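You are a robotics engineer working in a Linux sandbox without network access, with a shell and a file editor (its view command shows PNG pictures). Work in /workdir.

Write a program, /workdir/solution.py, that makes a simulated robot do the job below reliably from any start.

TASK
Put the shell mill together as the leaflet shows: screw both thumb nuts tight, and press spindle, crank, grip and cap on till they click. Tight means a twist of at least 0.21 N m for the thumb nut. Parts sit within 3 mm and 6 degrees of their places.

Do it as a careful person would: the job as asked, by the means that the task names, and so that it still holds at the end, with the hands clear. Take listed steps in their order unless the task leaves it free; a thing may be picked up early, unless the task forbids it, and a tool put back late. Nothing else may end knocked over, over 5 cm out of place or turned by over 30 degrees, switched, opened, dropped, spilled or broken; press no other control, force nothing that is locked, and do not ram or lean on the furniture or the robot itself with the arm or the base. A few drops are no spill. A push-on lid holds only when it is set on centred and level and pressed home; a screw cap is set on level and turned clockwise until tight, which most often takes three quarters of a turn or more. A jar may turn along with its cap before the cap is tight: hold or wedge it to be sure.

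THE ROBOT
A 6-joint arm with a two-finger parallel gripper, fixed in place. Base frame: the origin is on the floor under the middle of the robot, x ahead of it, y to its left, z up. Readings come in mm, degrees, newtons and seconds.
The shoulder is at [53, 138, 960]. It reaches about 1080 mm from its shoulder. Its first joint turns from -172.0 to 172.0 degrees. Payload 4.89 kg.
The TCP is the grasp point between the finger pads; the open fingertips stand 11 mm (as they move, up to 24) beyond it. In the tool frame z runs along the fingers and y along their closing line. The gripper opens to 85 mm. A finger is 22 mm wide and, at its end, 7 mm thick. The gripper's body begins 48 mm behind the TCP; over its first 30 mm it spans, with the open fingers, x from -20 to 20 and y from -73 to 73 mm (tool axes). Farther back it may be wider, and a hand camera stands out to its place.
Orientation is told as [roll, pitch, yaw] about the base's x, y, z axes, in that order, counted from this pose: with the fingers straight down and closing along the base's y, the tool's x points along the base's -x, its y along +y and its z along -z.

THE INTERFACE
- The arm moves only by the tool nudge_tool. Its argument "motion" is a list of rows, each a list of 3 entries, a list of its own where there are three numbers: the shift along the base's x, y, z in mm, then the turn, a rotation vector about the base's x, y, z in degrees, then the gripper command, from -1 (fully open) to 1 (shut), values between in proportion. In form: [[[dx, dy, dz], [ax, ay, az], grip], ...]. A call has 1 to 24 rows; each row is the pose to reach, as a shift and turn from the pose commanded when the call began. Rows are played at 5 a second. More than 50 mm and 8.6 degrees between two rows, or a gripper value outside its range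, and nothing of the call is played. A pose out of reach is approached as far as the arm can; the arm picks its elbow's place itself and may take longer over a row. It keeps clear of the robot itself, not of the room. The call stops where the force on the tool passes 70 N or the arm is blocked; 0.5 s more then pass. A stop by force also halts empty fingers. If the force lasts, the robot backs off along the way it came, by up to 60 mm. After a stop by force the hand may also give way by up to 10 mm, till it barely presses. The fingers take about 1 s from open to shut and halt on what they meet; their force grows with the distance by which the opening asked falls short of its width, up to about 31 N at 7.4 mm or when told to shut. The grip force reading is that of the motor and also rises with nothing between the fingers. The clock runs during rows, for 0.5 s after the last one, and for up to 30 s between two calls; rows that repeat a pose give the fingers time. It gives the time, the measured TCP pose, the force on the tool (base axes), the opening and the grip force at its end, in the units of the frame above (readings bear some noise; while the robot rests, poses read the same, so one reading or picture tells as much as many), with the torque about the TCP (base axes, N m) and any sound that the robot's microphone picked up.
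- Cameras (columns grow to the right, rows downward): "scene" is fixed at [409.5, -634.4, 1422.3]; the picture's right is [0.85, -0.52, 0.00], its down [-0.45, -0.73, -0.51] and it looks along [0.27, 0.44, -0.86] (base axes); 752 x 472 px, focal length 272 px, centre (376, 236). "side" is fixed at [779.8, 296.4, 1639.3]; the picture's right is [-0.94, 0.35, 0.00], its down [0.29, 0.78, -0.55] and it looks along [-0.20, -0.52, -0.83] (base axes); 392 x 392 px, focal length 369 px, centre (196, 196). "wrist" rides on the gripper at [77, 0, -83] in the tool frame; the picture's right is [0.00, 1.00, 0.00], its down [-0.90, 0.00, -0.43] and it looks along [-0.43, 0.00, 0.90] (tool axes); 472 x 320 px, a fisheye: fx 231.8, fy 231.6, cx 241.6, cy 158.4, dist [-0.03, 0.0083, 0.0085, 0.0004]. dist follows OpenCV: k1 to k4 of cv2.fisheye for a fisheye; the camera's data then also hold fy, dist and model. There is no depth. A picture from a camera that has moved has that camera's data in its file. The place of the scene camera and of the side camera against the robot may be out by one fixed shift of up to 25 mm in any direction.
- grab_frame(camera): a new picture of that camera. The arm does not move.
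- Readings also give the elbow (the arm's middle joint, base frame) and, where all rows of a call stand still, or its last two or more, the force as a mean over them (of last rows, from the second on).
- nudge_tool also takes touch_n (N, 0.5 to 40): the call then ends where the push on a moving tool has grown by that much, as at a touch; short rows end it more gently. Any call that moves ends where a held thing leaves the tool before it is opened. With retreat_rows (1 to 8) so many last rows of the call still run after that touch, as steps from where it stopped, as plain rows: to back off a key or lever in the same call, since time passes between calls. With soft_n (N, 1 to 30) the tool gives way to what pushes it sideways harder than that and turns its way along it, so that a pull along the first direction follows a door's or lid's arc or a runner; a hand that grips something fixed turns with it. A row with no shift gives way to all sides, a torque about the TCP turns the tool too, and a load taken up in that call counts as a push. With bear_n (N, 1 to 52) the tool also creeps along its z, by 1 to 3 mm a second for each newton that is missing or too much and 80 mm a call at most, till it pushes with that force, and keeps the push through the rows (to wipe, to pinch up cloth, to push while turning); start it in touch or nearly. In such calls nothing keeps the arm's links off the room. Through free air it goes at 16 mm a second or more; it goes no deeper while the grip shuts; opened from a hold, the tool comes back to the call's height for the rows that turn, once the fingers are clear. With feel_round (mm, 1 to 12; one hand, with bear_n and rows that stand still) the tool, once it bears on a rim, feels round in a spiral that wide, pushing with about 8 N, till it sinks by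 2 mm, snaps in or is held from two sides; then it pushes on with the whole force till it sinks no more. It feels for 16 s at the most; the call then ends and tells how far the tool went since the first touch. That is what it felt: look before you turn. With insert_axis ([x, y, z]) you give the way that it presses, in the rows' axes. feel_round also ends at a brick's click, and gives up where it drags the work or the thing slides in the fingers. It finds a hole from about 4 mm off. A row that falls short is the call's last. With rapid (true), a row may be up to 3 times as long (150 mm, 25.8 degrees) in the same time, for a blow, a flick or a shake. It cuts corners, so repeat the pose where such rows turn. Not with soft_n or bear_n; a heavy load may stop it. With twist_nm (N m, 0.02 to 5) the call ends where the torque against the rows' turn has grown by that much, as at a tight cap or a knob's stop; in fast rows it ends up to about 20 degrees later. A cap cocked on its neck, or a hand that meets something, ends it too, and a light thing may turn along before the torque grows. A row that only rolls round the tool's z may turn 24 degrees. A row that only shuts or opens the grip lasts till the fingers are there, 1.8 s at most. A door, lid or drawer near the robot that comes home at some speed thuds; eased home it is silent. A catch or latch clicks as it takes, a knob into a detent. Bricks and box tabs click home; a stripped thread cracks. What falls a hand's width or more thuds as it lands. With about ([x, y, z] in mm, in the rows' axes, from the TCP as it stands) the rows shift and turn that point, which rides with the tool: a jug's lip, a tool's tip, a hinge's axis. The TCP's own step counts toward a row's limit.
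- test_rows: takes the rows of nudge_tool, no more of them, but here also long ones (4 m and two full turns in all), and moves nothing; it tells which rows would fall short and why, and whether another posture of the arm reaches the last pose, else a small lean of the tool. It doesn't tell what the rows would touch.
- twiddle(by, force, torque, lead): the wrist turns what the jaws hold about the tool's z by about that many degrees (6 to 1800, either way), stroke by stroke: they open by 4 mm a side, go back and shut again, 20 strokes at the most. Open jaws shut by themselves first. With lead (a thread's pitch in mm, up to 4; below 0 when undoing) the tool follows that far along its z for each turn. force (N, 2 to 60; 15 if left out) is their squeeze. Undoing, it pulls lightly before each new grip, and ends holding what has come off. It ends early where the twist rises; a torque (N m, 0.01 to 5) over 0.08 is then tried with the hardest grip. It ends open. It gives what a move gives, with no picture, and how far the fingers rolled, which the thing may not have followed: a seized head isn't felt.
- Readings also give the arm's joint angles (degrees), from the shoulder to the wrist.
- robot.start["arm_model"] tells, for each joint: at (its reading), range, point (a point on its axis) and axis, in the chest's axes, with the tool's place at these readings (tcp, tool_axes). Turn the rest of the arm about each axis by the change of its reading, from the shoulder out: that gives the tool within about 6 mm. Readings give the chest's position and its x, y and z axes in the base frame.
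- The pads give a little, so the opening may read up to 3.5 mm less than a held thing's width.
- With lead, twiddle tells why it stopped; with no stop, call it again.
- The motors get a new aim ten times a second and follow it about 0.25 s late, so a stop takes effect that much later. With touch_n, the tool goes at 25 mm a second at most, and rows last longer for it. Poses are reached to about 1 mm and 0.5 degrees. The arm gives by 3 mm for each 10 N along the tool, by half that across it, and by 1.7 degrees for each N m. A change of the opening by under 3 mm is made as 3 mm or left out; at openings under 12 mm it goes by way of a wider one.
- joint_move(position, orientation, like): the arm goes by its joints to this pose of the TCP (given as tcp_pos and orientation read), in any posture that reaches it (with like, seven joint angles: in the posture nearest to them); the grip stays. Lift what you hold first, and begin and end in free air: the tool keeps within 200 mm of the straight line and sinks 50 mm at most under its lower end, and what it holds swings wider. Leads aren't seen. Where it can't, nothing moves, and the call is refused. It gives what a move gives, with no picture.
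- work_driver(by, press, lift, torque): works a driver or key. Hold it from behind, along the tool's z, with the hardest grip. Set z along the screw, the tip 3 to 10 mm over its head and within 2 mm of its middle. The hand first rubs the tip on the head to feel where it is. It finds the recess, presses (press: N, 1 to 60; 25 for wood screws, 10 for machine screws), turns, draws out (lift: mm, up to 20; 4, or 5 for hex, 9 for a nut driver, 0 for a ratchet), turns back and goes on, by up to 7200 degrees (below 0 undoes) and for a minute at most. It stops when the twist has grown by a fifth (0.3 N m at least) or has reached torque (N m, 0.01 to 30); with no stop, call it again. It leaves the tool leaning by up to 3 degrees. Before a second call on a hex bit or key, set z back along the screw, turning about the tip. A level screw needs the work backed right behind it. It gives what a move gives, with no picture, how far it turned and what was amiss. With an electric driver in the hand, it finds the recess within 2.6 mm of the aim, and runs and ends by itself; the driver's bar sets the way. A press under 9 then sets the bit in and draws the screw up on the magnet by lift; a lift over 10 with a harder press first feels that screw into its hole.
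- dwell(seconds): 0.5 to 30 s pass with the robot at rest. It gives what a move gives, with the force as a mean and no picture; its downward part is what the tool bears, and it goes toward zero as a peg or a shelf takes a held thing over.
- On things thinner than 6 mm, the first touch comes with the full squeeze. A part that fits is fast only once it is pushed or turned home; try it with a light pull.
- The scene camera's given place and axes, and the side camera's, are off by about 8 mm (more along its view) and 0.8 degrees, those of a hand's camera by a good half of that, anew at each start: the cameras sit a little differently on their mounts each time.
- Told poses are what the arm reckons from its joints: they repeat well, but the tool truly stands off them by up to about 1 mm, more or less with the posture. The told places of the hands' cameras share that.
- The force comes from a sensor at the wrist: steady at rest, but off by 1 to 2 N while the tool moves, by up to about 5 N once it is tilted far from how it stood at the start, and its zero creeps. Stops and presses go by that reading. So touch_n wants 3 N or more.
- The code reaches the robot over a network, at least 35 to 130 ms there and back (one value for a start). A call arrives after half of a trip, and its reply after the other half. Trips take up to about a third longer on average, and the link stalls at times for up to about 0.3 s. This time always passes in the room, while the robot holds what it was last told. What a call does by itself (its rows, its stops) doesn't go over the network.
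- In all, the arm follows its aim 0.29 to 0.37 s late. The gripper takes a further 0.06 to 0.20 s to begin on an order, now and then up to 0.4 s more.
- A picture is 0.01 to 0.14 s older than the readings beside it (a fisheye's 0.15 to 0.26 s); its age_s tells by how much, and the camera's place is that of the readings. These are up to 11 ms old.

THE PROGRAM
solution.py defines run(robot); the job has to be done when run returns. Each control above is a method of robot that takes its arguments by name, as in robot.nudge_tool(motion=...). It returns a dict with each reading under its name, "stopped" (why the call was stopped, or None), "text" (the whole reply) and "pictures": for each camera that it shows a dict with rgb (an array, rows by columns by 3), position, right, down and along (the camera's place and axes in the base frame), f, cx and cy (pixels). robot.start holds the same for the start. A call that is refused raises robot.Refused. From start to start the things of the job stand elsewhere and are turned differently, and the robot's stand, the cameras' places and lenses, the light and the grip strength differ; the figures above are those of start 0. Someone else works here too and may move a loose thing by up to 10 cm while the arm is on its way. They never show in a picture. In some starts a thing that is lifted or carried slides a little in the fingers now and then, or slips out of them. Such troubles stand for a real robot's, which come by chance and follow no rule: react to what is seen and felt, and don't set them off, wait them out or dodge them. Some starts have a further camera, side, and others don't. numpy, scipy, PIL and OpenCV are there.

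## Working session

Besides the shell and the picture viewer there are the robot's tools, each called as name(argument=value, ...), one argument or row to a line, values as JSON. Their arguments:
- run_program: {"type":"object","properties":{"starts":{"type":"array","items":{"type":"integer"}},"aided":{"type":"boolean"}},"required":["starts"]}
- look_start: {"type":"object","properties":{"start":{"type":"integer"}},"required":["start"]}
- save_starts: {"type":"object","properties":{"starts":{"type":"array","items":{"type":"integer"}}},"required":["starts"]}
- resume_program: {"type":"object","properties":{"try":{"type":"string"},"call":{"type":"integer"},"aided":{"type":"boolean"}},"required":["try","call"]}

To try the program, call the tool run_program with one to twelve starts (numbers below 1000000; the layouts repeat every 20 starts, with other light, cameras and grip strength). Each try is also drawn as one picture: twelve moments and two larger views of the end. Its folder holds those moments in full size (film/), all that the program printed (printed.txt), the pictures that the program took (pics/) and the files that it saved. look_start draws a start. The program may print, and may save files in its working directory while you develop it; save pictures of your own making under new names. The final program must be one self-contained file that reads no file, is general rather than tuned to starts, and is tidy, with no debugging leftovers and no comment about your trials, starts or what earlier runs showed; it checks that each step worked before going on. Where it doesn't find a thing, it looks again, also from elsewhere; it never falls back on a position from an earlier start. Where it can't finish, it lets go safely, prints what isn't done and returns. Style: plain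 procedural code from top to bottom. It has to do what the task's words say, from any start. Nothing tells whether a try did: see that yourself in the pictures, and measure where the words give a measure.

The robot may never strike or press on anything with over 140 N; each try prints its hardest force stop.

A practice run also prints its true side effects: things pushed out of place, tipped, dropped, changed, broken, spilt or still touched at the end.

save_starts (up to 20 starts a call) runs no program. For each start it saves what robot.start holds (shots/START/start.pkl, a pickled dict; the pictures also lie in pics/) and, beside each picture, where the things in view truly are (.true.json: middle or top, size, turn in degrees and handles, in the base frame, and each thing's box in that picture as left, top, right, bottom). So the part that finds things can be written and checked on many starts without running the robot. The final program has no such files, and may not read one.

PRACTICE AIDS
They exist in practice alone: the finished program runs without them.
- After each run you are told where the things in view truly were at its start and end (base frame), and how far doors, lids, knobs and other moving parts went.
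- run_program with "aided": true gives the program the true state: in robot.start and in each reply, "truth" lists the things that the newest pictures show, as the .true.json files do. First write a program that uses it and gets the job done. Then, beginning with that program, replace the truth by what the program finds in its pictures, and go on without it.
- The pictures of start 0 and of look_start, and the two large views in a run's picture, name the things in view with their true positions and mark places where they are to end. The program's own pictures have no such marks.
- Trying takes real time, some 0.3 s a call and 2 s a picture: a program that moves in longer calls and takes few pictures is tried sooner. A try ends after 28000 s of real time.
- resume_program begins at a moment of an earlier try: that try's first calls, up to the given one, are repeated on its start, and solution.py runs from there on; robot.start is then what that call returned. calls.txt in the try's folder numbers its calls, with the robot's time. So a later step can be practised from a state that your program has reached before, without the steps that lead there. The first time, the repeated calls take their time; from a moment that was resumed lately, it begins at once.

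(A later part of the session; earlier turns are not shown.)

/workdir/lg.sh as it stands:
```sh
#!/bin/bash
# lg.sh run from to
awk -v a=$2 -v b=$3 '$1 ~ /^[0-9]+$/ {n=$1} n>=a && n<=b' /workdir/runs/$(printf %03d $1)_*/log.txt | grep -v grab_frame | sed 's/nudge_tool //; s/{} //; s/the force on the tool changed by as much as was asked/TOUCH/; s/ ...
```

```bash
cd /workdir; cat src/c_fit.py src/d_motion.py
```

```text
# ---------------------------------------------------------------- fitting shapes to pictures

CAMERA = shift(77.0, 0.0, -83.4) @ turn(y=-25.5) @ turn(z=90)  # the hand camera in the tool's frame, as told


def make_view(picture):
    told = np.eye(4)
    told[:3] = np.stack([picture[key] for key in ('right', 'down', 'along', 'position')], 1)
    told[:3, :3] = Rotation.from_matrix(told[:3, :3]).as_matrix()
    return SimpleNamespace(image=picture['rgb'].astype(np.float32), told=told, pose=told @ W.mount, lens=picture,
                           tool=told @ inv(CAMERA), screens=[])


def project(view, points):
    """Where points of the base frame lie in the picture."""
    local = (points - view.pose[:3, 3]) @ view.pose[:3, :3]
    lens = view.lens
    if lens.get('model') != 'fisheye':
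        return local[..., :2] / np.maximum(local[..., 2:], 1e-3) * lens['f'] + [lens['cx'], lens['cy']]
    radius = np.hypot(local[..., 0], local[..., 1]) + 1e-9
    angle = np.arctan2(radius, local[..., 2])
    bent = angle * np.polyval([*lens['dist'][::-1], 1.0], angle ** 2)
    return local[..., :2] * (bent / radius)[..., None] * [lens['f'], lens['fy']] + [lens['cx'], lens['cy']]


def in_picture(view, pixels):
    rows, columns = view.image.shape[:2]
    inside = np.all((pixels > 3) & (pixels < [columns - 4, rows - 4]), -1)
    if view.lens.get('model') == 'fisheye':
        inside &= norm(pixels - [view.lens['cx'], view.lens['cy']], axis=-1) < 235
    return inside


def facing(shape, eye):
    return np.sum(shape.normals * (eye - shape.corners[shape.faces[:, 0]]), 1) > 0


def hidden(shape, points, eye):
    """Which points the shape hides from the eye, all in the shape's frame."""
    front = facing(shape, eye)
    corners, normals, rays = shape.corners[shape.faces[front]] - eye, shape.normals[front], points - eye
    walls = np.cross(corners, np.roll(corners, -1, 1))
    within = np.ones((len(points), len(corners)), bool)
    for side in range(4):
        within &= rays @ walls[:, side].T <= 1e-6
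    share = np.sum(normals * corners[:, 0], 1) / np.minimum(rays @ normals.T, -1e-9)
    return np.any(within & (share < 1 - 1.2 / norm(rays, axis=1)[:, None]), 1)


def screened(view, points, screens=()):
    """Which points of the base frame the hand or other known things hide in this view."""
    out = np.zeros(len(points), bool)
    for shape, pose in [*view.screens, *screens]:
        back = inv(pose)
        out |= hidden(shape, apply(back, points), apply(back, view.pose[:3, 3]))
    return out


def outline(shape, pose, view, screens=(), spacing=2.5):
    """Points on the edges that the view should show, their directions, and which lie on the silhouette."""
    eye = apply(inv(pose), view.pose[:3, 3])
    front = facing(shape, eye)
    a, b = front[shape.edges[:, 2]], front[shape.edges[:, 3]]
    shown = (a != b) | (a & shape.sharp)
    starts, ends = shape.corners[shape.edges[shown, 0]], shape.corners[shape.edges[shown, 1]]
    lengths = norm(unit(ends - eye) - unit(starts - eye), axis=1) * view.lens['f'] + 1e-9
    total = np.cumsum(lengths)
    marks = np.arange(spacing / 2, total[-1], max(spacing, total[-1] / 700))
    i = np.searchsorted(total, marks)
    points = ends[i] - (ends - starts)[i] * ((total[i] - marks) / lengths[i])[:, None]
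    seen = ~hidden(shape, points, eye)
    points = apply(pose, points)
    seen &= in_picture(view, project(view, points))
    seen[seen] = ~screened(view, points[seen], screens)
    return points[seen], unit(ends - starts)[i][seen] @ pose[:3, :3].T, (a != b)[shown][i][seen]


def find_edges(view, points, directions, reach):
    """Searches across each model edge.  Gives the miss in pixels, its weight and its slope by the point's place."""
    pixels = project(view, points)
    slopes = np.stack([project(view, points + 0.1 * axis) - pixels for axis in np.eye(3)], 2) / 0.1
    along = unit(np.einsum('nij,nj->ni', slopes, directions))
    across = along[:, ::-1] * [1, -1]
    steps = np.arange(-np.ceil(reach) - 1, np.ceil(reach) + 1.1, 0.5)
    grid = pixels[:, None] + steps[:, None] * across[:, None]
    colours = sum(cv2.remap(view.image, (grid + k * along[:, None]).astype(np.float32), None, cv2.INTER_CUBIC)
                  for k in (-1, 0, 1)) / 3
    colours = np.maximum(colours, 1.0)
    colours = colours ** 2 / (colours.mean((1, 2), keepdims=True) + 0.6 * colours.max((1, 2), keepdims=True))  # as light
    contrast = norm(colours[:, 2:] - colours[:, :-2], axis=2)
    left, middle, right, steps = contrast[:, :-2], contrast[:, 1:-1], contrast[:, 2:], steps[2:-2]
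    merit = (middle >= left) * (middle >= right) * np.minimum(middle, 60) * np.exp(-0.5 * (steps / (0.6 * reach)) ** 2)
    best = np.arange(len(points)), merit.argmax(1)
    miss = steps[best[1]] + 0.25 * (left - right)[best] / np.minimum((left - 2 * middle + right)[best], -1e-6)
    weight = (merit[best] > 0) * np.clip((middle[best] - 4) / 16, 0, 1)
    return np.where(weight > 0, miss, 0), weight, np.einsum('ni,nij->nj', across, slopes)


def fit(shape, pose, views, spread=(10, 10, 10, 20, 20, 20), axes=np.eye(4), reaches=(5, 4, 3, 2, 1.5), screens=(),
        guess=None):
    """Moves a pose till the shape's edges lie on those in the views.  Gives it, and the share of edges found.

    spread says how far (mm, degrees) it may well lie from the guess, along and round the given axes.
    """
    guess = pose if guess is None else guess
    frame = np.kron(np.eye(2), axes[:3, :3].T) / np.array(spread, float)[:, None]
    share = 0.0
    for reach in reaches:
        middle, rows, misses, weights = apply(pose, shape.middle), [], [], []
        for view in views:
            points, directions, _ = outline(shape, pose, view, screens)
            if len(points) > 3:
                miss, weight, slope = find_edges(view, points, directions, reach)
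                rows.append(np.hstack([slope, np.radians(np.cross(points - middle, slope))]))
                misses.append(miss)
                weights.append(weight)
        if not rows:
            return pose, 0.0
        rows, misses, weights = np.vstack(rows), np.concatenate(misses), np.concatenate(weights)
        off = np.r_[middle - apply(guess, shape.middle), rotvec(pose @ inv(guess))]
        step = np.zeros(6)
        for _ in range(5):
            trusted = rows.T * weights / (1 + ((misses - rows @ step) / (reach / 3)) ** 2)
            step = np.linalg.solve(trusted @ rows + frame.T @ frame, trusted @ misses - frame.T @ frame @ off)
        pose = shift(*step[:3]) @ about(middle, turn(*step[3:])) @ pose
        share = np.mean(np.sqrt(weights) * np.exp(-0.5 * ((misses - rows @ step) / 0.7) ** 2))
    return pose, share


def calibrate(views, reaches):
    """Fits the mill's place and the hand camera's true seat on its mount to several views at once."""
    for reach in reaches:
        rows, misses, weights = [], [], []
        for view in views:
            view.pose = view.told @ W.mount
            points, directions, _ = outline(MILL, W.mill, view)
            above = apply(inv(W.mill), points)[:, 2] > 12
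            miss, weight, slope = find_edges(view, points[above], directions[above], reach)
            axes, rays = view.pose[:3, :3], points[above] - view.pose[:3, 3]
            swing = np.cross(points[above] - W.mill[:3, 3], slope)[:, 2:]
            rows.append(np.hstack([slope, np.radians(swing), -slope @ axes, -np.radians(np.cross(rays, slope)) @ axes]))
            misses.append(miss)
            weights.append(weight)
        rows, misses, weights = np.vstack(rows), np.concatenate(misses), np.concatenate(weights)
        stiffness = np.diag(1 / np.array([50, 50, 50, 20, 2, 2, 2, 0.2, 0.2, 0.2]) ** 2)
        off = np.r_[np.zeros(4), W.mount[:3, 3], rotvec(W.mount)]
        step = np.zeros(10)
        for _ in range(6):
            trusted = rows.T * weights / (1 + ((misses - rows @ step) / (reach / 3)) ** 2)
            step = np.linalg.solve(trusted @ rows + stiffness, trusted @ misses - stiffness @ off)
        W.mill = shift(*step[:3]) @ W.mill @ turn(z=step[3])
        W.mount = W.mount @ shift(*step[4:7]) @ turn(*step[7:])
    for view in views:
        view.pose = view.told @ W.mount
    return np.mean(np.sqrt(weights) * np.exp(-0.5 * ((misses - rows @ step) / 0.7) ** 2))


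# ---------------------------------------------------------------- the arm

JOINTS = [0, 1, 3, 4, 5, 6]  # the readings that belong to real joints


def arm_links(angles):
    """For rows of joint angles: the tool's pose, and a point on each joint's axis with that axis."""
    model = W.robot.start['arm_model'] if not hasattr(W, 'arm') else W.arm
    pose, points, axes = np.tile(W.chest, (len(angles), 1, 1)), [], []
    for column, joint in enumerate(JOINTS):
        point, axis = np.array(model['point'][joint]), unit(np.array(model['axis'][joint]))
        points.append(pose[:, :3, :3] @ point + pose[:, :3, 3])
        axes.append(pose[:, :3, :3] @ axis)
        step = np.tile(np.eye(4), (len(angles), 1, 1))
        step[:, :3, :3] = Rotation.from_rotvec(np.outer(angles[:, column] - model['at'][joint], axis), True).as_matrix()
        step[:, :3, 3] = point - step[:, :3, :3] @ point
        pose = pose @ step
    tool = shift(*model['tcp'])
    tool[:3, :3] = Rotation.from_matrix(np.array(model['tool_axes']).T).as_matrix()
    return pose @ tool, np.stack(points, 1), np.stack(axes, 1)


def arm_angles(poses):
    """The elbow-up joint angles for these poses of the tool, and which of them the arm takes with ease."""
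    poses = np.array(poses)
    wrists = poses[:, :3, 3] - 240 * poses[:, :3, 2]
    base = np.degrees(np.arctan2(wrists[:, 1], wrists[:, 0]) - np.arcsin(133 / np.maximum(norm(wrists[:, :2], axis=1), 140)))
    angles = np.tile([0.0, 15, 95, 110, 90, 0], (len(poses), 1))
    angles[:, 0] = base
    left = np.swapaxes(arm_links(angles)[0][:, :3, :3], 1, 2) @ poses[:, :3, :3]
    angles[:, 5] = np.degrees(np.arctan2(left[:, 1, 0] - left[:, 0, 1], left[:, 0, 0] + left[:, 1, 1]))
    for _ in range(12):
        tools, points, axes = arm_links(angles)
        swing = np.radians(rotvec(poses[:, :3, :3] @ np.swapaxes(tools[:, :3, :3], 1, 2)))
        miss = np.hstack([(poses - tools)[:, :3, 3] / 300, swing])
        moves = np.concatenate([np.cross(axes, tools[:, None, :3, 3] - points) / 300, axes], 2)
        step = np.linalg.solve(moves @ np.swapaxes(moves, 1, 2) + 1e-3 * np.eye(6), moves @ miss[..., None])[..., 0]
        angles += np.degrees(step / np.maximum(1, np.abs(step).max(1, keepdims=True) / 0.5))
    angles[:, 5] = (angles[:, 5] + 180) % 360 - 180
    within = np.all((angles > [-160, -80, 18, -40, 25, -160]) & (angles < [160, 100, 152, 240, 155, 160]), 1)
    return angles, within & (norm(miss, axis=1) < 0.01)


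def note(reply):
    """Keeps a reply's readings."""
    W.reply = reply
    W.read = shift(*reply['tcp_pos'])
    W.read[:3, :3] = Rotation.from_euler('xyz', reply['orientation'], degrees=True).as_matrix() @ DOWN[:3, :3]
    W.tool = shift(*W.bias) @ W.read
    W.width, W.angles = reply['width'], np.array(reply['joint angles'])[JOINTS]
    W.force = np.array(reply.get('mean force', reply['contact_force']))
    return reply


def play(poses, opening=None, rest=0, **options):
    """Leads the tool through the poses.  Gives why it stopped short, or None."""
    W.opening = W.opening if opening is None else opening
    grip = float(np.clip(1 - W.opening / 42.5, -1, 1))
    poses = list(poses) + [poses[-1]] * rest
    while poses:
        count = len(poses) if len(poses) <= 24 else min(24, len(poses) - rest - 1)
        batch, poses = poses[:count], poses[count:]
        rows = [[(pose[:3, 3] - W.aim[:3, 3]).tolist(), rotvec(pose @ inv(W.aim)).tolist(), grip] for pose in batch]
        stopped = note(W.robot.nudge_tool(motion=rows, **options))['stopped']
        W.aim = batch[-1]
        astray = norm((W.aim - W.tool)[:3, 3]) > 1.2 or norm(rotvec(W.aim @ inv(W.tool))) > 0.6
        if stopped or 'bear_n' in options or (astray and rest and not poses and norm(W.force) < 6):
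            W.aim = W.tool
        if stopped:
            return stopped
    return None


def move(pose, step=15.0, opening=None, rest=0, **options):
    return play(line(W.aim, pose, step), opening, rest, **options)


def set_opening(width):
    play([W.aim], width, rest=2)


def snap():
    """A view from the hand camera.  Its pose also tells the small fixed error of the tool's readings."""
    view = make_view(W.robot.grab_frame(camera='wrist')['pictures']['wrist'])
    view.screens = [(mesh(*gripper(W.width, 1.0), block((-22, 22), (-75, 75), (-70, -44))), view.tool)]
    change = (view.tool[:3, 3] - W.tool[:3, 3]) * (0.3 if W.bias.any() else 1.0)
    W.bias, W.tool, W.aim = W.bias + change, shift(*change) @ W.tool, shift(*change) @ W.aim
    return view


# ---------------------------------------------------------------- keeping clear

CELL, CORNER, CELLS = 2.0, np.array([-760.0, -420.0]), (760, 500)  # a map of heights in the mill's frame
BOARD = (-340, 340, -190, 90)  # the white board's edges in the mill's frame
BOARD_THICK = 10.0


def cells(points):
    """The map's cells under points of the mill's frame."""
    index = ((points[..., :2] - CORNER) / CELL).astype(int)
    return np.clip(index[..., 0], 0, CELLS[0] - 1), np.clip(index[..., 1], 0, CELLS[1] - 1)


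def ground(points):
    """The height of the board or the table under points of the mill's frame."""
    x, y = points[..., 0], points[..., 1]
    return np.where((x > BOARD[0]) & (x < BOARD[1]) & (y > BOARD[2]) & (y < BOARD[3]), 0.0, -BOARD_THICK)


def height_map(without=None):
    """The heights of all that is known to stand on the table, a little widened."""
    heights = W.fixed.copy()
    for part in W.parts:
        if part is not without and part is not W.held:
            points = apply(inv(W.mill) @ part.pose, SKINS[part.kind])
            np.maximum.at(heights, cells(points), points[:, 2] + 2)
    return cv2.dilate(heights, np.ones((3, 3), np.uint8))


def room(poses, points, heights):
    """For each pose of the tool, how far these points of it stay above the map."""
    local = inv(W.mill) @ np.array(poses)
    points = points @ np.swapaxes(local[:, :3, :3], 1, 2) + local[:, None, :3, 3]
    return (points[..., 2] - heights[cells(points)]).min(1)


def arm_room(angles, heights):
    """For each posture, how far the wrist and the forearm stay above the map."""
    tools, points, axes = arm_links(angles)
    wrist = tools[:, :3, 3] - 142 * tools[:, :3, 2]
    joints = [wrist, points[:, 5], points[:, 4], points[:, 3], (points[:, 3] * 3 + points[:, 2]) / 4]
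    centres = np.stack(joints + [(a + b) / 2 for a, b in zip(joints, joints[1:])], 1)
    ball = 68 * unit(np.array([p for p in product((-2, -1, 0, 1, 2), (-2, -1, 0, 1, 2), (-2, -1, 0)) if any(p)], float))
    points = apply(inv(W.mill), (centres[:, 1:, None] + ball).reshape(len(angles), -1, 3))
    wide = cv2.dilate(heights, np.ones((15, 15), np.uint8))
    return (points[..., 2] - wide[cells(points)]).min(1)


def carried_points(width):
    points = hand_points(width)
    return points if W.held is None else np.vstack([points, apply(W.in_hand, SKINS[W.held.kind][::3])])


def travel(goal, opening=None, rest=2):
    """Goes up, across and down to a pose, no higher than is needed to clear what stands in the way."""
    angles, _ = arm_angles([goal])
    heights = height_map()
    wide = cv2.dilate(heights, np.ones((9, 9), np.uint8))
    points = carried_points(max(W.width, W.opening if opening is None else opening))
    start, end = W.aim[:3, 3], goal[:3, 3]
    shares = np.linspace(0, 1, int(max(norm(end - start) / 12, norm(angles - W.angles) / 3)) + 2)
    across = arm_links(W.angles + np.outer(shares, angles[0] - W.angles))[0]
    across[:, :3, 3] = start + np.outer(shares, end - start)
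    across[0], across[-1] = W.aim, goal
    wanted = np.minimum(14, np.minimum(room([W.aim], points, wide) + 40 * shares, room([goal], points, wide) + 40 * (1 - shares)) - 1)
    for level in np.arange(min(start[2], end[2]), W.mill[2, 3] + 420, 15):
        raised = across.copy()
        raised[:, 2, 3] = np.maximum(raised[:, 2, 3], level)
        if np.all(room(raised, points, wide) >= wanted) and np.all(arm_room(arm_angles(raised[::4])[0], heights) > 5):
            break
    else:
        raise Trouble('no free way for the hand')
    stopped = play(paced([W.aim, *raised, goal]), opening, rest)
    if stopped:
        raise Trouble(stopped)


def paced(poses):
    """Rows along a path that start and end gently and slow down at its corners."""
    fine = [poses[0]]
    for pose in poses[1:]:
        fine += line(fine[-1], pose, 3.0, 0.8)
    fine = np.array(fine)
    ways = np.diff(fine[:, :3, 3], axis=0)
    costs = np.maximum(norm(ways, axis=1) / 40, norm(rotvec(fine[1:] @ inv(fine[:-1])), axis=1) / 7.4)
    slow = np.r_[1, norm(np.diff(unit(ways), axis=0), axis=1) > 0.7].astype(float)
    slow[-1] = 1
    done = np.cumsum(costs)
    nearest = np.abs(done[:, None] - done[slow > 0]).min(1)
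    clock = np.cumsum(costs / np.clip(np.sqrt(nearest + 0.05), 0.3, 1))
    ticks = np.linspace(0, clock[-1], int(np.ceil(clock[-1])) + 2)[1:]
    return list(fine[1:][np.minimum(np.searchsorted(clock, ticks), len(clock) - 1)])[:-1] + [poses[-1]]


def camera_pose(target, yaw, pitch, distance):
    """The tool's pose at which its camera looks at a point from this far, pitch degrees under the level."""
    pose = hand(heading(W.mill[:3, 0]) + yaw, pitch - 64.5)
    camera = pose @ CAMERA @ W.mount
    return shift(*(target - distance * camera[:3, 2] - camera[:3, 3])) @ pose
```

```bash
cd /workdir; cat src/f_grasp.py dev.py exp1.py body.py
```

```text
# ---------------------------------------------------------------- taking hold

# Round parts: the band that the pads take (width, from, to), and the lowest that a fingertip may reach.
BANDS = {'spindle': (10, 100, 140, 108), 'spring': (16, 0, 12, 1.5), 'cone': (17, 20, 28, 18), 'ring': (48, 0, 22, 9),
         'nut': (27.4, 4, 14, 1.5), 'spacer': (20, 0, 22.7, 3), 'cap': (19.6, 0, 14, 3), 'grip': (29.6, 25, 33, 8)}
# How the hand may lean against a part as that goes into the mill, the best first.
LEANS = {'spindle': (0,), 'spring': (33, 45, 58, -33, -45), 'cone': (33, 45, 58, -33), 'ring': (33, 45, -33), 'nut': (0,),
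         'spacer': (0, 20, -20, 35, -35, 50, -50), 'cap': (0, 20, -20, 35, -35, 50, -50),
         'grip': (0, 20, -20, 35, -35, 48, -48)}


def hold(point, yaw, lean, width, depth, aside=0.0, cost=0.0):
    """A way to hold a part: the point lies between the pads, depth behind their tips and aside of their middle."""
    pose = shift(*point) @ hand(yaw, lean) @ shift(-aside, 0, depth - fingertip(width))
    return SimpleNamespace(pose=pose, width=width, lean=lean, cost=cost, point=np.array(point, float), yaw=yaw)


def round_holds(kind, leans):
    width, low, high, lowest = BANDS[kind]
    band, holds = np.c_[np.zeros((40, 2)), np.linspace(low, high, 40)], []
    for (rank, lean), aside, depth in product(enumerate(leans), (-6, -3, 0, 3, 6), np.arange(-6, 14, 1.5)):
        one = hold((0, 0, (low + high) / 2), 0, lean, width, depth, aside)
        tip = fingertip(width)
        on_pad = apply(inv(one.pose), band)
        touching = np.mean((np.abs(on_pad[:, 0]) < 10.5) & (on_pad[:, 2] < tip) & (on_pad[:, 2] > tip - 37)) * (high - low)
        if touching >= 5.5 and apply(one.pose, [(-11, 0, tip), (11, 0, tip)])[:, 2].min() >= lowest and (lean or not aside):
            cost = 1.5 * rank + 12 * (1 - touching / (high - low)) + 0.15 * abs(aside) + 0.2 * abs(min(depth, 7) - 7)
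            holds += [hold(one.point, yaw, lean, width, depth, aside, cost) for yaw in range(0, 360, 15)]
    return holds


def fitting_holds(kind):
    """The holds with which a part can go into the mill."""
    if kind == 'drawer':
        return [hold((x, -40, 50), yaw, 0, 8, depth, cost=cost) for yaw in (0, 180)
                for x, depth, cost in ((0, 12, 0), (22, 20, 3), (-22, 20, 3))]
    if kind == 'hopper':
        return [hold(apply(turn(z=yaw), (0, side * 41, 46)), yaw, lean, 4, 5, cost=cost) for yaw in range(0, 360, 15)
                for side in (-1, 1) for lean, cost in ((28, 0), (-28, 3))]
    if kind == 'bar':
        return [hold((x, 0, 10), yaw, 0, 22, depth, cost=8 - depth + 2 * ((x > 0) == (yaw > 0)))
                for x in (-30, 30) for yaw in (0, 180) for depth in (7.5, 6)]
    if kind == 'crank':
        return [hold((x, 0, 9), yaw, 0, 14, depth, cost=8 - depth + (x - 28) / 8 + 2 * (yaw > 0))
                for x in (28, 45, 62) for yaw in (0, 180) for depth in (7.5, 6)]
    return round_holds(kind, LEANS[kind])


def seat_for(name, grasp):
    """The part's pose in the mill, turned (where it is round) so that the hand has room; None if out of reach."""
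    kind, place = kind_of(name), W.mill @ PLACES[name]
    if kind in ('drawer', 'crank'):
        turns = [0]
    elif kind == 'bar':
        turns = [0, 180]
    else:
        yaws = {'left nut': (0, 180), 'right nut': (180, 0), 'hopper': (0, 180), 'grip': (90, 120, 60)}.get(name, (90,))
        turns = [yaw - grasp.yaw for yaw in yaws]
    seats = [place @ turn(z=angle) for angle in turns]
    easy = arm_angles([seat @ grasp.pose for seat in seats])[1]
    return seats[np.argmax(easy)] if easy.any() else None


def rank_holds(part, holds):
    """The holds that can be taken where the part lies, the best first, each with the opening to come in with."""
    heights = height_map(without=part)
    wide = cv2.dilate(heights, np.ones((7, 7), np.uint8))
    poses = np.array([part.pose @ grasp.pose for grasp in holds])
    costs = np.array([grasp.cost for grasp in holds], float)
    width, found = holds[0].width, []
    for spare, extra in ((16, 0), (8, 6)):
        opening = min(width + spare, 85)
        pads = np.vstack([skin(mesh(*gripper(w)[::3]), 3.5) for w in (width, opening)])
        whole = hand_points(opening)
        whole = whole[whole[:, 2] < 2]
        good = np.flatnonzero(poses[:, 2, 2] < -0.4)
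        if len(good):
            good = good[room(poses[good], pads, heights) > 0.9]
        good = good[np.argsort(costs[good])][:500]
        if len(good):
            good = good[(room(poses[good], whole, heights) > 4) & (room(poses[good] @ shift(z=-12), pads, heights) > 2)]
        if len(good):
            angles, easy = arm_angles(poses[good])
            easy &= arm_room(angles, heights) > 8
            tight = np.clip(-room(poses[good], pads, wide), 0, 12) / 2 + np.clip(20 - room(poses[good], whole, wide), 0, 20) / 4
            total = costs[good] + extra + tight + np.abs(angles[:, 5]) / 60 + np.abs(angles[:, 4] - 90) / 40
            found += [(cost, holds[i], opening) for cost, i in zip(total[easy], good[easy])]
    return [(grasp, opening) for _, grasp, opening in sorted(found, key=lambda item: item[0])]




# ---------------------------------------------------------------- DEV
import pickle, os, time, traceback
np.set_printoptions(precision=2, suppress=True, linewidth=200)
NAMES = {'mill drawer': 'drawer', 'coil spring': 'spring', 'cone burr': 'cone', 'ring burr': 'ring', 'red hopper': 'hopper', 'bridge bar': 'bar', 'blue spacer': 'spacer', 'mill spindle': 'spindle', 'thumb nut': 'nut', 'crank arm': 'crank', 'crank grip': 'grip', 'spindle cap': 'cap'}
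class Proxy:
    def __init__(s, robot): s.r = robot; s.start = robot.start; s.Refused = robot.Refused; s.n = 0; s.spent = {}; s.t0 = time.time(); s.truth = robot.start.get('truth', []); s.log = open('log.txt', 'w')
    def __getattr__(s, name):
        f = getattr(s.r, name)
        def call(**k):
            t0 = time.time(); r = f(**k); s.n += 1; s.spent[name] = s.spent.get(name, 0) + time.time() - t0
            if 'truth' in r: s.truth = r['truth']
            if 'tcp_pos' in r:
                known = ('time', 'tcp_pos', 'orientation', 'contact_force', 'torque', 'width', 'grasp_force', 'joint angles', 'elbow', 'joints allow', 'chest', 'mean force', 'truth')
                extra = [l for l in r['text'].split('\n') if not l.startswith(known)]
                p = apply(inv(W.mill), np.array(r['tcp_pos']) + W.bias) if hasattr(W, 'mill') else r['tcp_pos']
                F = np.array(r['contact_force']) @ W.mill[:3, :3] if hasattr(W, 'mill') else 0
                print(s.n, name, len(k.get('motion', [])), {a: b for a, b in k.items() if a != 'motion'}, 't', r['time'], 'p', np.round(p, 1), 'F', np.round(F, 1), 'T', r['torque'], 'w', r['width'], r['grasp_force'], ' | '.join(extra), file=s.log, flush=True)
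            else: print(s.n, name, k if name != 'test_rows' else r['text'], file=s.log, flush=True)
            return r
        return call
def say(*a):
    print(f'[{W.robot.n}]', *a); print('   #', *a, file=W.robot.log, flush=True)
def desc(pose, frame=None):
    T = inv(W.mill if frame is None else frame) @ pose
    return f'{np.round(T[:3, 3], 1)} ax {np.round(np.degrees(np.arcsin(np.clip(T[:2, 2], -1, 1))), 1)} tilt {tilt(T):.1f} yaw {heading(T[:3, 0]):.1f}'
def true_pose(kind=None):
    return [(NAMES[t['name']], np.round(apply(inv(W.mill), t['centre']), 1).tolist(), t['tilt'], t['yaw']) for t in W.robot.truth if t['name'] in NAMES and kind in (None, NAMES[t['name']])]
def keep(tag):
    pickle.dump({k: v for k, v in vars(W).items() if k != 'robot'}, open(f'state_{tag}.pkl', 'wb')); say('KEEP', tag, 'sim', W.reply['time'], 'real', round(time.time() - W.robot.t0), {k: round(v) for k, v in W.robot.spent.items()})
def restore(robot, run, tag, n):
    import glob
    vars(W).update(pickle.load(open(glob.glob(f'/workdir/runs/{run:03d}_*/state_{tag}.pkl')[0], 'rb'))); W.robot = Proxy(robot); W.robot.n = n
def draw(name, view, items, size=400):
    P = [project(view, outline(s, T, view)[0]) for s, T in items]
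    uv = project(view, apply(items[0][1], items[0][0].corners)); c = (uv.max(0) + uv.min(0)) / 2; k = size / ((uv.max(0) - uv.min(0)).max() + 30)
    A = np.array([[-k, 0, size / 2 + k * c[0]], [0, -k, size / 2 + k * c[1]]])
    im = cv2.warpAffine((255 * (view.image / 255) ** .65).astype(np.uint8), A, (size, size), flags=cv2.INTER_CUBIC)[:, :, ::-1].copy()
    for uv, col in zip(P, ((0, 255, 0), (255, 255, 0), (255, 0, 255))):
        for p in uv @ A[:, :2].T + A[:, 2]: cv2.circle(im, (int(p[0] * 8), int(p[1] * 8)), 8, col, -1, cv2.LINE_AA, 3)
    if name: cv2.imwrite(f'd{W.robot.n:03d}_{name}.png', im)
    return im
def begin(robot):
    W.robot, W.arm, W.chest = robot, robot.start['arm_model'], shift(*robot.start['chest position'])
    W.bias, W.mount, W.opening, W.parts, W.held = np.zeros(3), np.eye(4), 85.0, [], None
    note(robot.start); W.aim = W.tool

def fixed_map():
    grid = np.stack(np.meshgrid(*[CORNER[i] + CELL * (np.arange(CELLS[i]) + .5) for i in range(2)], indexing='ij'), -1)
    W.fixed = ground(grid).astype(np.float32)
    for P in (skin(MILL, 1.5), apply(HOLDER, skin(mesh(block((-18, 18), (-18, 18), (0, 28))), 1.5))):
        np.maximum.at(W.fixed, cells(P), P[:, 2])
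    W.fixed = np.maximum(W.fixed, np.where((abs(grid[..., 0]) < 290) & (grid[..., 1] > 180), np.minimum((grid[..., 1] - 180) * 2.76 - 10, 255), -10)).astype(np.float32)

def setup(robot):
    begin(Proxy(robot))
    sp = [t for t in robot.start['truth'] if t['name'] == 'mill spindle'][0]['centre']
    W.mill = shift(sp[0], sp[1], 750) @ turn(z=-135) @ shift(140, -40)
    fixed_map()
    for t in robot.start['truth']:
        if t['name'] in NAMES:
            k = NAMES[t['name']]
            W.parts.append(SimpleNamespace(kind=k, name=None, pose=shift(*t['centre']) @ turn(z=t['yaw']) @ turn(x=t['tilt']) @ shift(*-SHAPES[k].middle)))
    views = []
    for yaw, pitch, d in ((90, 90, 235), (0, 70, 235), (30, 45, 230), (90, 40, 230), (150, 45, 230), (180, 70, 235)):
        travel(camera_pose(apply(W.mill, (0, 0, 100)), yaw, pitch, d), rest=3); views.append(snap())
    say('cal', calibrate(views, (12, 10, 8, 6, 4, 3, 2, 1.5, 1.5)), W.mill[:3, 3], heading(W.mill[:3, 0]), W.mount[:3, 3], rotvec(W.mount), W.bias)
    keep('cal')

def examine(part):
    shape = SHAPES[part.kind]; mid = apply(part.pose, shape.middle); views = []
    d = 165 + .45 * max(shape.size)
    for yaw, pitch in ((90, 55), (90, 92)):
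        if part.kind == 'spindle': yaw, pitch = (0 if pitch == 55 else 90), 60
        travel(camera_pose(mid, yaw, pitch, d), rest=3); views.append(snap())
    starts = [part.pose] if part.kind != 'grip' else [about(mid, turn(z=a)) @ part.pose for a in range(0, 360, 30)]
    pose, share = max((fit(shape, s, views) for s in starts), key=lambda x: x[1])
    say(part.kind, 'fit', desc(pose), round(share, 2), 'mid', apply(inv(W.mill) @ pose, shape.middle), true_pose(part.kind))
    if tilt(pose) < 5:
        mid = apply(pose, shape.middle)
        pose = shift(*mid) @ turn(z=heading(pose[:3, 0])) @ shift(*-shape.middle)
        pose, share = fit(shape, pose, views, (5, 5, 5, .01, .01, 10), reaches=(2, 1.5))
    draw(part.kind, views[1], [(shape, pose)])
    part.pose = pose

def in_hand(part):
    view = snap(); shape = SHAPES[part.kind]
    guess = view.tool @ W.in_hand
    pose, share = fit(shape, guess, [view], (3, 1, 2, 2, 4, 1), view.tool, reaches=(12, 9, 6, 4, 3, 2, 1.5) if part.kind == 'hopper' else (4, 3, 2, 1.5, 1.5), screens=[(MILL, W.mill)])
    d = apply(inv(view.tool) @ pose, shape.middle) - apply(W.in_hand, shape.middle)
    say('in hand', part.kind, d, rotvec(inv(view.tool) @ pose @ inv(W.in_hand)), round(share, 2), 'pose', desc(pose), true_pose(part.kind))
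    draw('hand_' + part.kind, view, [(shape, pose), (MILL, W.mill)])
    if part.kind in ('hopper', 'bar', 'drawer', 'crank'): W.in_hand = inv(view.tool) @ pose

def pick(name):
    kind = kind_of(name)
    part = [p for p in W.parts if p.kind == kind and p.name is None][0]
    examine(part)
    t0 = time.time()
    for grasp, opening in rank_holds(part, fitting_holds(kind)):
        seat = seat_for(name, grasp)
        if seat is not None: break
    else: raise Trouble('no hold')
    say('hold', grasp.point, grasp.yaw, grasp.lean, opening, grasp.cost, round(time.time() - t0, 2))
    goal = part.pose @ grasp.pose
    travel(goal @ shift(z=-45), opening)
    move(goal @ shift(z=-8), 10)
    say('down', move(goal, 3, rest=1, touch_n=6))
    set_opening(0)
    say('width', W.width, grasp.width)
    W.held, W.in_hand = part, inv(snap().tool) @ part.pose
    W.in_hand = shift(y=-apply(W.in_hand, grasp.point)[1]) @ W.in_hand
    move(shift(z=40) @ W.aim, 6, rest=2)
    in_hand(part)
    return part, grasp, seat

def tool_for(pose): return pose @ inv(W.in_hand)
def height_of(seat): return (inv(seat) @ W.tool @ W.in_hand)[2, 3]
def level(seat):
    now = W.tool @ W.in_hand
    return seat
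def release(part, width, back=30):
    part.pose = W.tool @ W.in_hand
    set_opening(width); W.held = None
    move(W.aim @ shift(z=-back), 8)
def show(name):
    snap(); say('TRUE', true_pose(kind_of(name)))

def step(name):
    part, grasp, seat = pick(name); kind = part.kind
    if kind == 'drawer':
        start = seat @ shift(0, -112, 3.5)
        travel(tool_for(start @ shift(z=30))); move(tool_for(start), 6, rest=2); in_hand(part); move(tool_for(start), 6, rest=1)
        say(move(tool_for(seat @ shift(0, -22, 3)), 4, touch_n=6))
        say(move(tool_for(seat @ shift(0, -22, -1)), 1.5, touch_n=3))
        release(part, 14, 45)
        push = W.mill @ shift(0, -135, 28 + fingertip(0)) @ hand(90)
        travel(push, 0)
        say(move(shift(*W.mill[:3, 1] * 42) @ push, 2.5, touch_n=8), desc(W.tool))
        move(push, 8)
    else:
        entry = {'spindle': 13, 'spring': 129, 'cone': 117, 'ring': 116, 'hopper': 102, 'bar': 56, 'nut': 18, 'spacer': 46, 'crank': 23, 'cap': 11, 'grip': 18}[kind]
        stop = {'spring': 28, 'cone': 0, 'ring': 6.5}.get(kind, -1)
        travel(tool_for(seat @ shift(z=entry + (35 if kind in ('spindle', 'crank', 'cap', 'grip', 'nut', 'spacer') else 12))))
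        move(tool_for(seat @ shift(z=entry + 5)), 6, rest=2); in_hand(part)
        move(tool_for(seat @ shift(z=entry + 3)), 3, rest=2); say('above', desc(W.tool @ W.in_hand))
        s = move(tool_for(seat @ shift(z=max(entry - 7, stop))), 2, touch_n=6)
        if not s: s = move(tool_for(seat @ shift(z=stop)), 4, touch_n=6)
        say(s, 'height', height_of(seat), W.force)
        if height_of(seat) > stop + 9 and kind != 'crank': snap(); raise Trouble('stuck')
        if kind in ('spindle', 'crank', 'cap', 'grip'):
            play([W.aim] * 12, bear_n=32, insert_axis=[0, 0, -1]) if grasp.lean == 0 else move(tool_for(seat @ shift(z=-6)), 1.5, touch_n=32)
            say('pressed', height_of(seat), W.force)
        if kind == 'nut':
            for i in range(4):
                r = note(W.robot.twiddle(by=1800, force=25, torque=.26, lead=1.25)); W.aim = W.tool; W.opening = W.width
                say(r['text'].split('\n')[-3:], height_of(seat), desc(W.tool))
                if r['stopped']: break
        else: in_hand(part)
        release(part, grasp.width + 10, 25)
    part.pose, part.name = seat, name
    move(shift(z=20) @ W.aim, 10, rest=2); show(name); keep(name.replace(' ', '_'))
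def run(robot):
    restore(robot, 7, 'drawer', 35)
    for name in list(PLACES)[1:7]:
        step(name)
```

```bash
cd /workdir; ./lg.sh 8 44 110 240; ls runs/008_start12 runs/008_start12/film
```

```text
45 9 t 89.1 p [-139.8 40.6 165.7] F [ 0.1 0.1 -1.4] T [0.02, 0.01, -0.02] w 9.9 33.6 
 # in hand spindle [-0.91 0.01 -2.01] [ 0.13 -0.45 0.07] 0.82 pose [-139.7 41.8 35.1] ax [-0.1 -0.4] tilt 0.4 yaw -7.9 [('spindle', [-139.5, 39.0, 110.0], 0, -135.0)]
47 17 t 93.3 p [ 0.1 0.2 244.9] F [ 0.1 0.3 -0.1] T [0.04, 0.03, -0.01] w 9.9 33.8 
48 7 t 95.4 p [ -0. 0.2 214.3] F [ 0.1 0.2 -0.2] T [0.04, 0.01, -0.01] w 9.9 33.9 
 # in hand spindle [ 0.98 0.04 -0.41] [0.44 2.89 0.01] 0.74 pose [ 0.3 -3.7 82.3] ax [-0.5 2.6] tilt 2.7 yaw -15.0 [('spindle', [0.5, -0.7, 159.0], 0, -142.0)]
50 3 t 96.8 p [ -0.3 0.2 213. ] F [-0.3 0.4 -0.5] T [0.01, 0.06, 0.0] w 9.9 34.0 
 # above [-0.2 0.8 80.3] ax [-0.1 -0.3] tilt 0.3 yaw -15.0
51 5 {'touch_n': 6} t 98.4 p [ -0.3 0.7 202.7] F [ 0. 0. -0.5] T [0.0, 0.01, 0.0] w 9.9 33.6 
52 2 {'touch_n': 6} t 99.5 p [ -0.1 0.6 195.5] F [-0.3 0. -0.3] T [-0.03, 0.04, -0.01] w 9.9 33.3 
 # None height -1.1920652500827487 [ 0.2 0.2 -0.3]
53 12 {'bear_n': 32, 'insert_axis': [0, 0, -1]} t 102.6 p [ -0.3 1.6 177. ] F [-0.1 0.8 20.1] T [0.04, 0.07, 0.04] w 9.9 33.8 heard: snap
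 # pressed -19.681625893783632 [-1.48 1.48 20.1 ]
 # in hand spindle [ 1.19 0.07 -0.06] [0.11 1.12 0.01] 0.47 pose [ 0.5 0.7 44.3] ax [-0.3 0.3] tilt 0.4 yaw -15.0 [('spindle', [0.5, -0.7, 135.0], 0, -143.0)]
55 3 t 105.3 p [ -0.1 1.7 177. ] F [-0.2 0.1 0.4] T [-0.01, 0.03, 0.01] w 19.5 0.0 
56 4 t 106.7 p [ 0.6 -0.3 192. ] F [ 0.1 0.4 -0.5] T [0.05, 0.02, -0.02] w 19.5 0.1 
57 4 t 108.2 p [ 0.5 -0.1 211.9] F [ 0.1 0.2 -0.5] T [0.03, 0.02, -0.02] w 19.5 0.0 
 # TRUE [('spindle', [0.5, -0.7, 135.0], 0, -143.0)]
59 19 t 112.8 p [-305.1 22.2 75.1] F [ 0.5 -0.1 -0.1] T [0.05, -0.05, 0.01] w 19.5 0.0 
61 11 t 115.8 p [-304. 64.8 64. ] F [-1. 0.7 0.9] T [-0.05, 0.08, 0.04] w 19.5 0.1 
 # spring fit [-301. 28.1 0.9] ax [ 0.7 -0.7] tilt 1.0 yaw -69.3 0.76 mid [-300.93 28.06 6.85] [('spring', [-300.7, 27.7, 5.0], 0, 151.0)]
 # hold [0. 0. 6.] 180 33 32 6.199999999999999 0.22
63 8 t 118.4 p [-312.9 57.4 67. ] F [-1. 0.6 1.3] T [-0.06, 0.03, 0.04] w 31.6 0.0 
64 4 t 119.9 p [-305.2 38.7 36.3] F [-1.3 0.1 1.3] T [-0.12, 0.02, 0.07] w 31.6 0.0 
65 4 {'touch_n': 6} t 121.3 p [-304. 34.8 29.6] F [-1. 0.4 1.5] T [-0.07, -0.01, 0.03] w 31.6 0.1 
 # down None
66 3 t 123.2 p [-304. 34.8 29.8] F [-0.6 0.6 1.7] T [-0.02, 0.03, 0.02] w 16.1 33.9 
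 # width 16.1 16
68 9 t 125.8 p [-303.9 34.8 69.6] F [-1.3 0.2 0.4] T [-0.07, 0.09, 0.04] w 16.1 33.7 
 # in hand spring [-0.42 0.35 -0.51] [-0.18 1.14 -0.05] 0.72 pose [-301.8 28.5 40.8] ax [-0.2 1.1] tilt 1.1 yaw -68.1 [('spring', [-301.4, 27.0, 45.0], 2, 155.0)]
70 18 t 130.2 p [ -0. 7.3 246.8] F [-1.6 0.1 1.1] T [-0.16, 0.05, 0.1] w 16.1 33.8 
71 4 t 131.7 p [ -0.1 7.6 240.7] F [-1.1 1.1 1. ] T [-0.04, 0.09, 0.06] w 16.1 33.8 
 # in hand spring [-0.31 0.24 -0.48] [ 0.35 -2.76 0.09] 0.6 pose [ -0.2 0.6 211.8] ax [-0.5 -2.5] tilt 2.6 yaw -89.9 [('spring', [-0.2, -1.4, 216.0], 2, 133.0)]
73 3 t 133.1 p [ -0.2 7.5 238.1] F [-0.6 1. 1.4] T [-0.02, 0.03, 0.03] w 16.1 33.6 
 # above [ -0.1 -0.2 209.2] ax [-0.2 0.3] tilt 0.3 yaw -90.1
74 5 {'touch_n': 6} t 134.7 p [ -0.1 8. 228.5] F [-0.7 0.4 1.3] T [-0.07, -0.02, 0.04] w 16.1 33.8 
75 24 {'touch_n': 6} t 140.2 p [ -0.1 7.6 134.1] F [-0.8 0.6 1.1] T [-0.06, 0.01, 0.05] w 16.1 33.1 
 # None height 28.207966338154897 [1. 0.1 1.1]
 # in hand spring [-1.38 0.72 -0.34] [-0.46 -2.64 -0.07] 0.51 pose [ -1. 1.2 104.9] ax [ 0.3 -2.4] tilt 2.4 yaw -90.3 [('spring', [-0.2, -1.4, 110.0], 2, 133.0)]
77 3 t 141.8 p [ -0.2 7.5 134.2] F [-1.3 0.7 1.4] T [-0.11, 0.04, 0.08] w 26.0 0.1 
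78 4 t 143.2 p [ -0.8 20.4 154.8] F [-1.1 0.6 0.6] T [-0.05, 0.07, 0.06] w 26.0 0.0 
79 4 t 144.7 p [ -0.8 20.7 175.3] F [-1.3 0.6 0.4] T [-0.07, 0.11, 0.06] w 26.0 0.1 
 # TRUE [('spring', [-0.2, -1.4, 82.0], 0, 143.0)]
81 20 t 149.5 p [-392.7 28.8 78.5] F [ 0.1 -0.1 0. ] T [0.0, -0.01, 0.01] w 26.0 0.0 
83 11 t 152.5 p [-392.7 75.9 69.4] F [-0.9 0.6 0.7] T [-0.04, 0.08, 0.05] w 26.0 0.0 
 # cone fit [-389.2 39.7 -9.3] ax [-0.2 -0.2] tilt 0.2 yaw -143.9 0.75 mid [-389.2 39.71 4.71] [('cone', [-389.1, 38.3, 3.0], 0, 76.0)]
 # hold [ 0. 0. 24.] 240 33 33 2.5999999999999996 0.23
85 6 t 154.8 p [-390.7 67.9 73.2] F [-0.9 1.1 1. ] T [-0.01, 0.08, 0.05] w 32.9 0.0 
86 4 t 156.2 p [-389.6 50.8 42.6] F [-0.6 0.6 0.5] T [-0.01, 0.05, 0.02] w 32.9 0.1 
87 4 {'touch_n': 6} t 157.7 p [-388.9 46.8 35.9] F [-1.1 0.6 1.3] T [-0.09, 0.04, 0.05] w 32.9 0.0 
 # down None
88 3 t 159.5 p [-388.9 46.9 36.1] F [-1.8 0.8 1.6] T [-0.06, 0.08, 0.08] w 16.7 33.4 
 # width 16.7 17
90 9 t 162.1 p [-389. 46.7 75.6] F [-0.8 1.1 -0.2] T [0.01, 0.09, 0.03] w 16.7 34.2 
 # in hand cone [-1.06 0.2 1.67] [0.8 0.75 0.1 ] 0.7 pose [-388.5 39.5 28.7] ax [-0.8 0.7] tilt 1.1 yaw -145.2 [('cone', [-388.4, 37.6, 43.0], 0, 72.0)]
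92 21 t 163.8 p [-388.6 44.9 162.8] F [-1.1 0.6 0.1] T [-0.05, 0.05, 0.04] w 16.7 33.6 out of reach, approached as far as the arm can: row 4 (row 4: joint 3 at its end (1 is at the shoulder); short by 37.0 mm and 0.0 degrees)
93 24 t 169.3 p [-249.1 30.9 196.3] F [-1.5 0.4 -0.5] T [-0.08, 0.11, 0.07] w 16.7 33.7 
94 24 t 174.7 p [-109.9 17.4 228.9] F [-1.4 0.6 -0.1] T [-0.07, 0.08, 0.09] w 16.7 33.8 
95 21 t 179.6 p [ -2. 6.6 256.1] F [-9.1 1.3 0.5] T [0.13, -0.16, 0.07] w 16.7 34.1 
 # in hand cone [ 1.1 0.45 -0.74] [-0.62 -0.32 -0.13] 0.61 pose [ -3.3 -0.7 212.4] ax [ 1.3 -0.4] tilt 1.4 yaw -150.0 [('cone', [-2.3, -2.1, 223.0], 4, 68.0)]
97 3 t 181.0 p [ -2.3 6.2 255.6] F [-9.5 -0.1 3.6] T [0.15, -0.18, 0.04] w 16.7 33.9 
 # above [ -2.9 -0.6 210.6] ax [ 0.7 -0.1] tilt 0.7 yaw -149.9
98 5 {'touch_n': 6} t 182.6 p [ -3. 5.7 245.5] F [-10.2 -0.4 4.9] T [0.18, -0.2, 0.01] w 16.7 33.4 
99 24 {'touch_n': 6} t 184.3 p [ -6.2 6.1 230.7] F [-8.2 1.1 -0.8] T [0.14, -0.22, 0.01] w 16.7 33.9 stopped in row 6: TOUCH
 # stopped in row 6: TOUCH height 96.71662939791057 [ 6.6 5. -0.8]
runs/008_start12:
calls.txt
d039_spindle.png
d046_hand_spindle.png
d049_hand_spindle.png
d054_hand_spindle.png
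d062_spring.png
d069_hand_spring.png
d072_hand_spring.png
d076_hand_spring.png
d084_cone.png
d091_hand_cone.png
d096_hand_cone.png
film
film.png
log.txt
pics
printed.txt
solution.py
state_spindle.pkl
state_spring.pkl

runs/008_start12/film:
00_0s.png
01_14s.png
02_29s.png
03_53s.png
04_68s.png
05_82s.png
06_95s.png
07_108s.png
08_123s.png
09_150s.png
10_169s.png
11_184s.png
```

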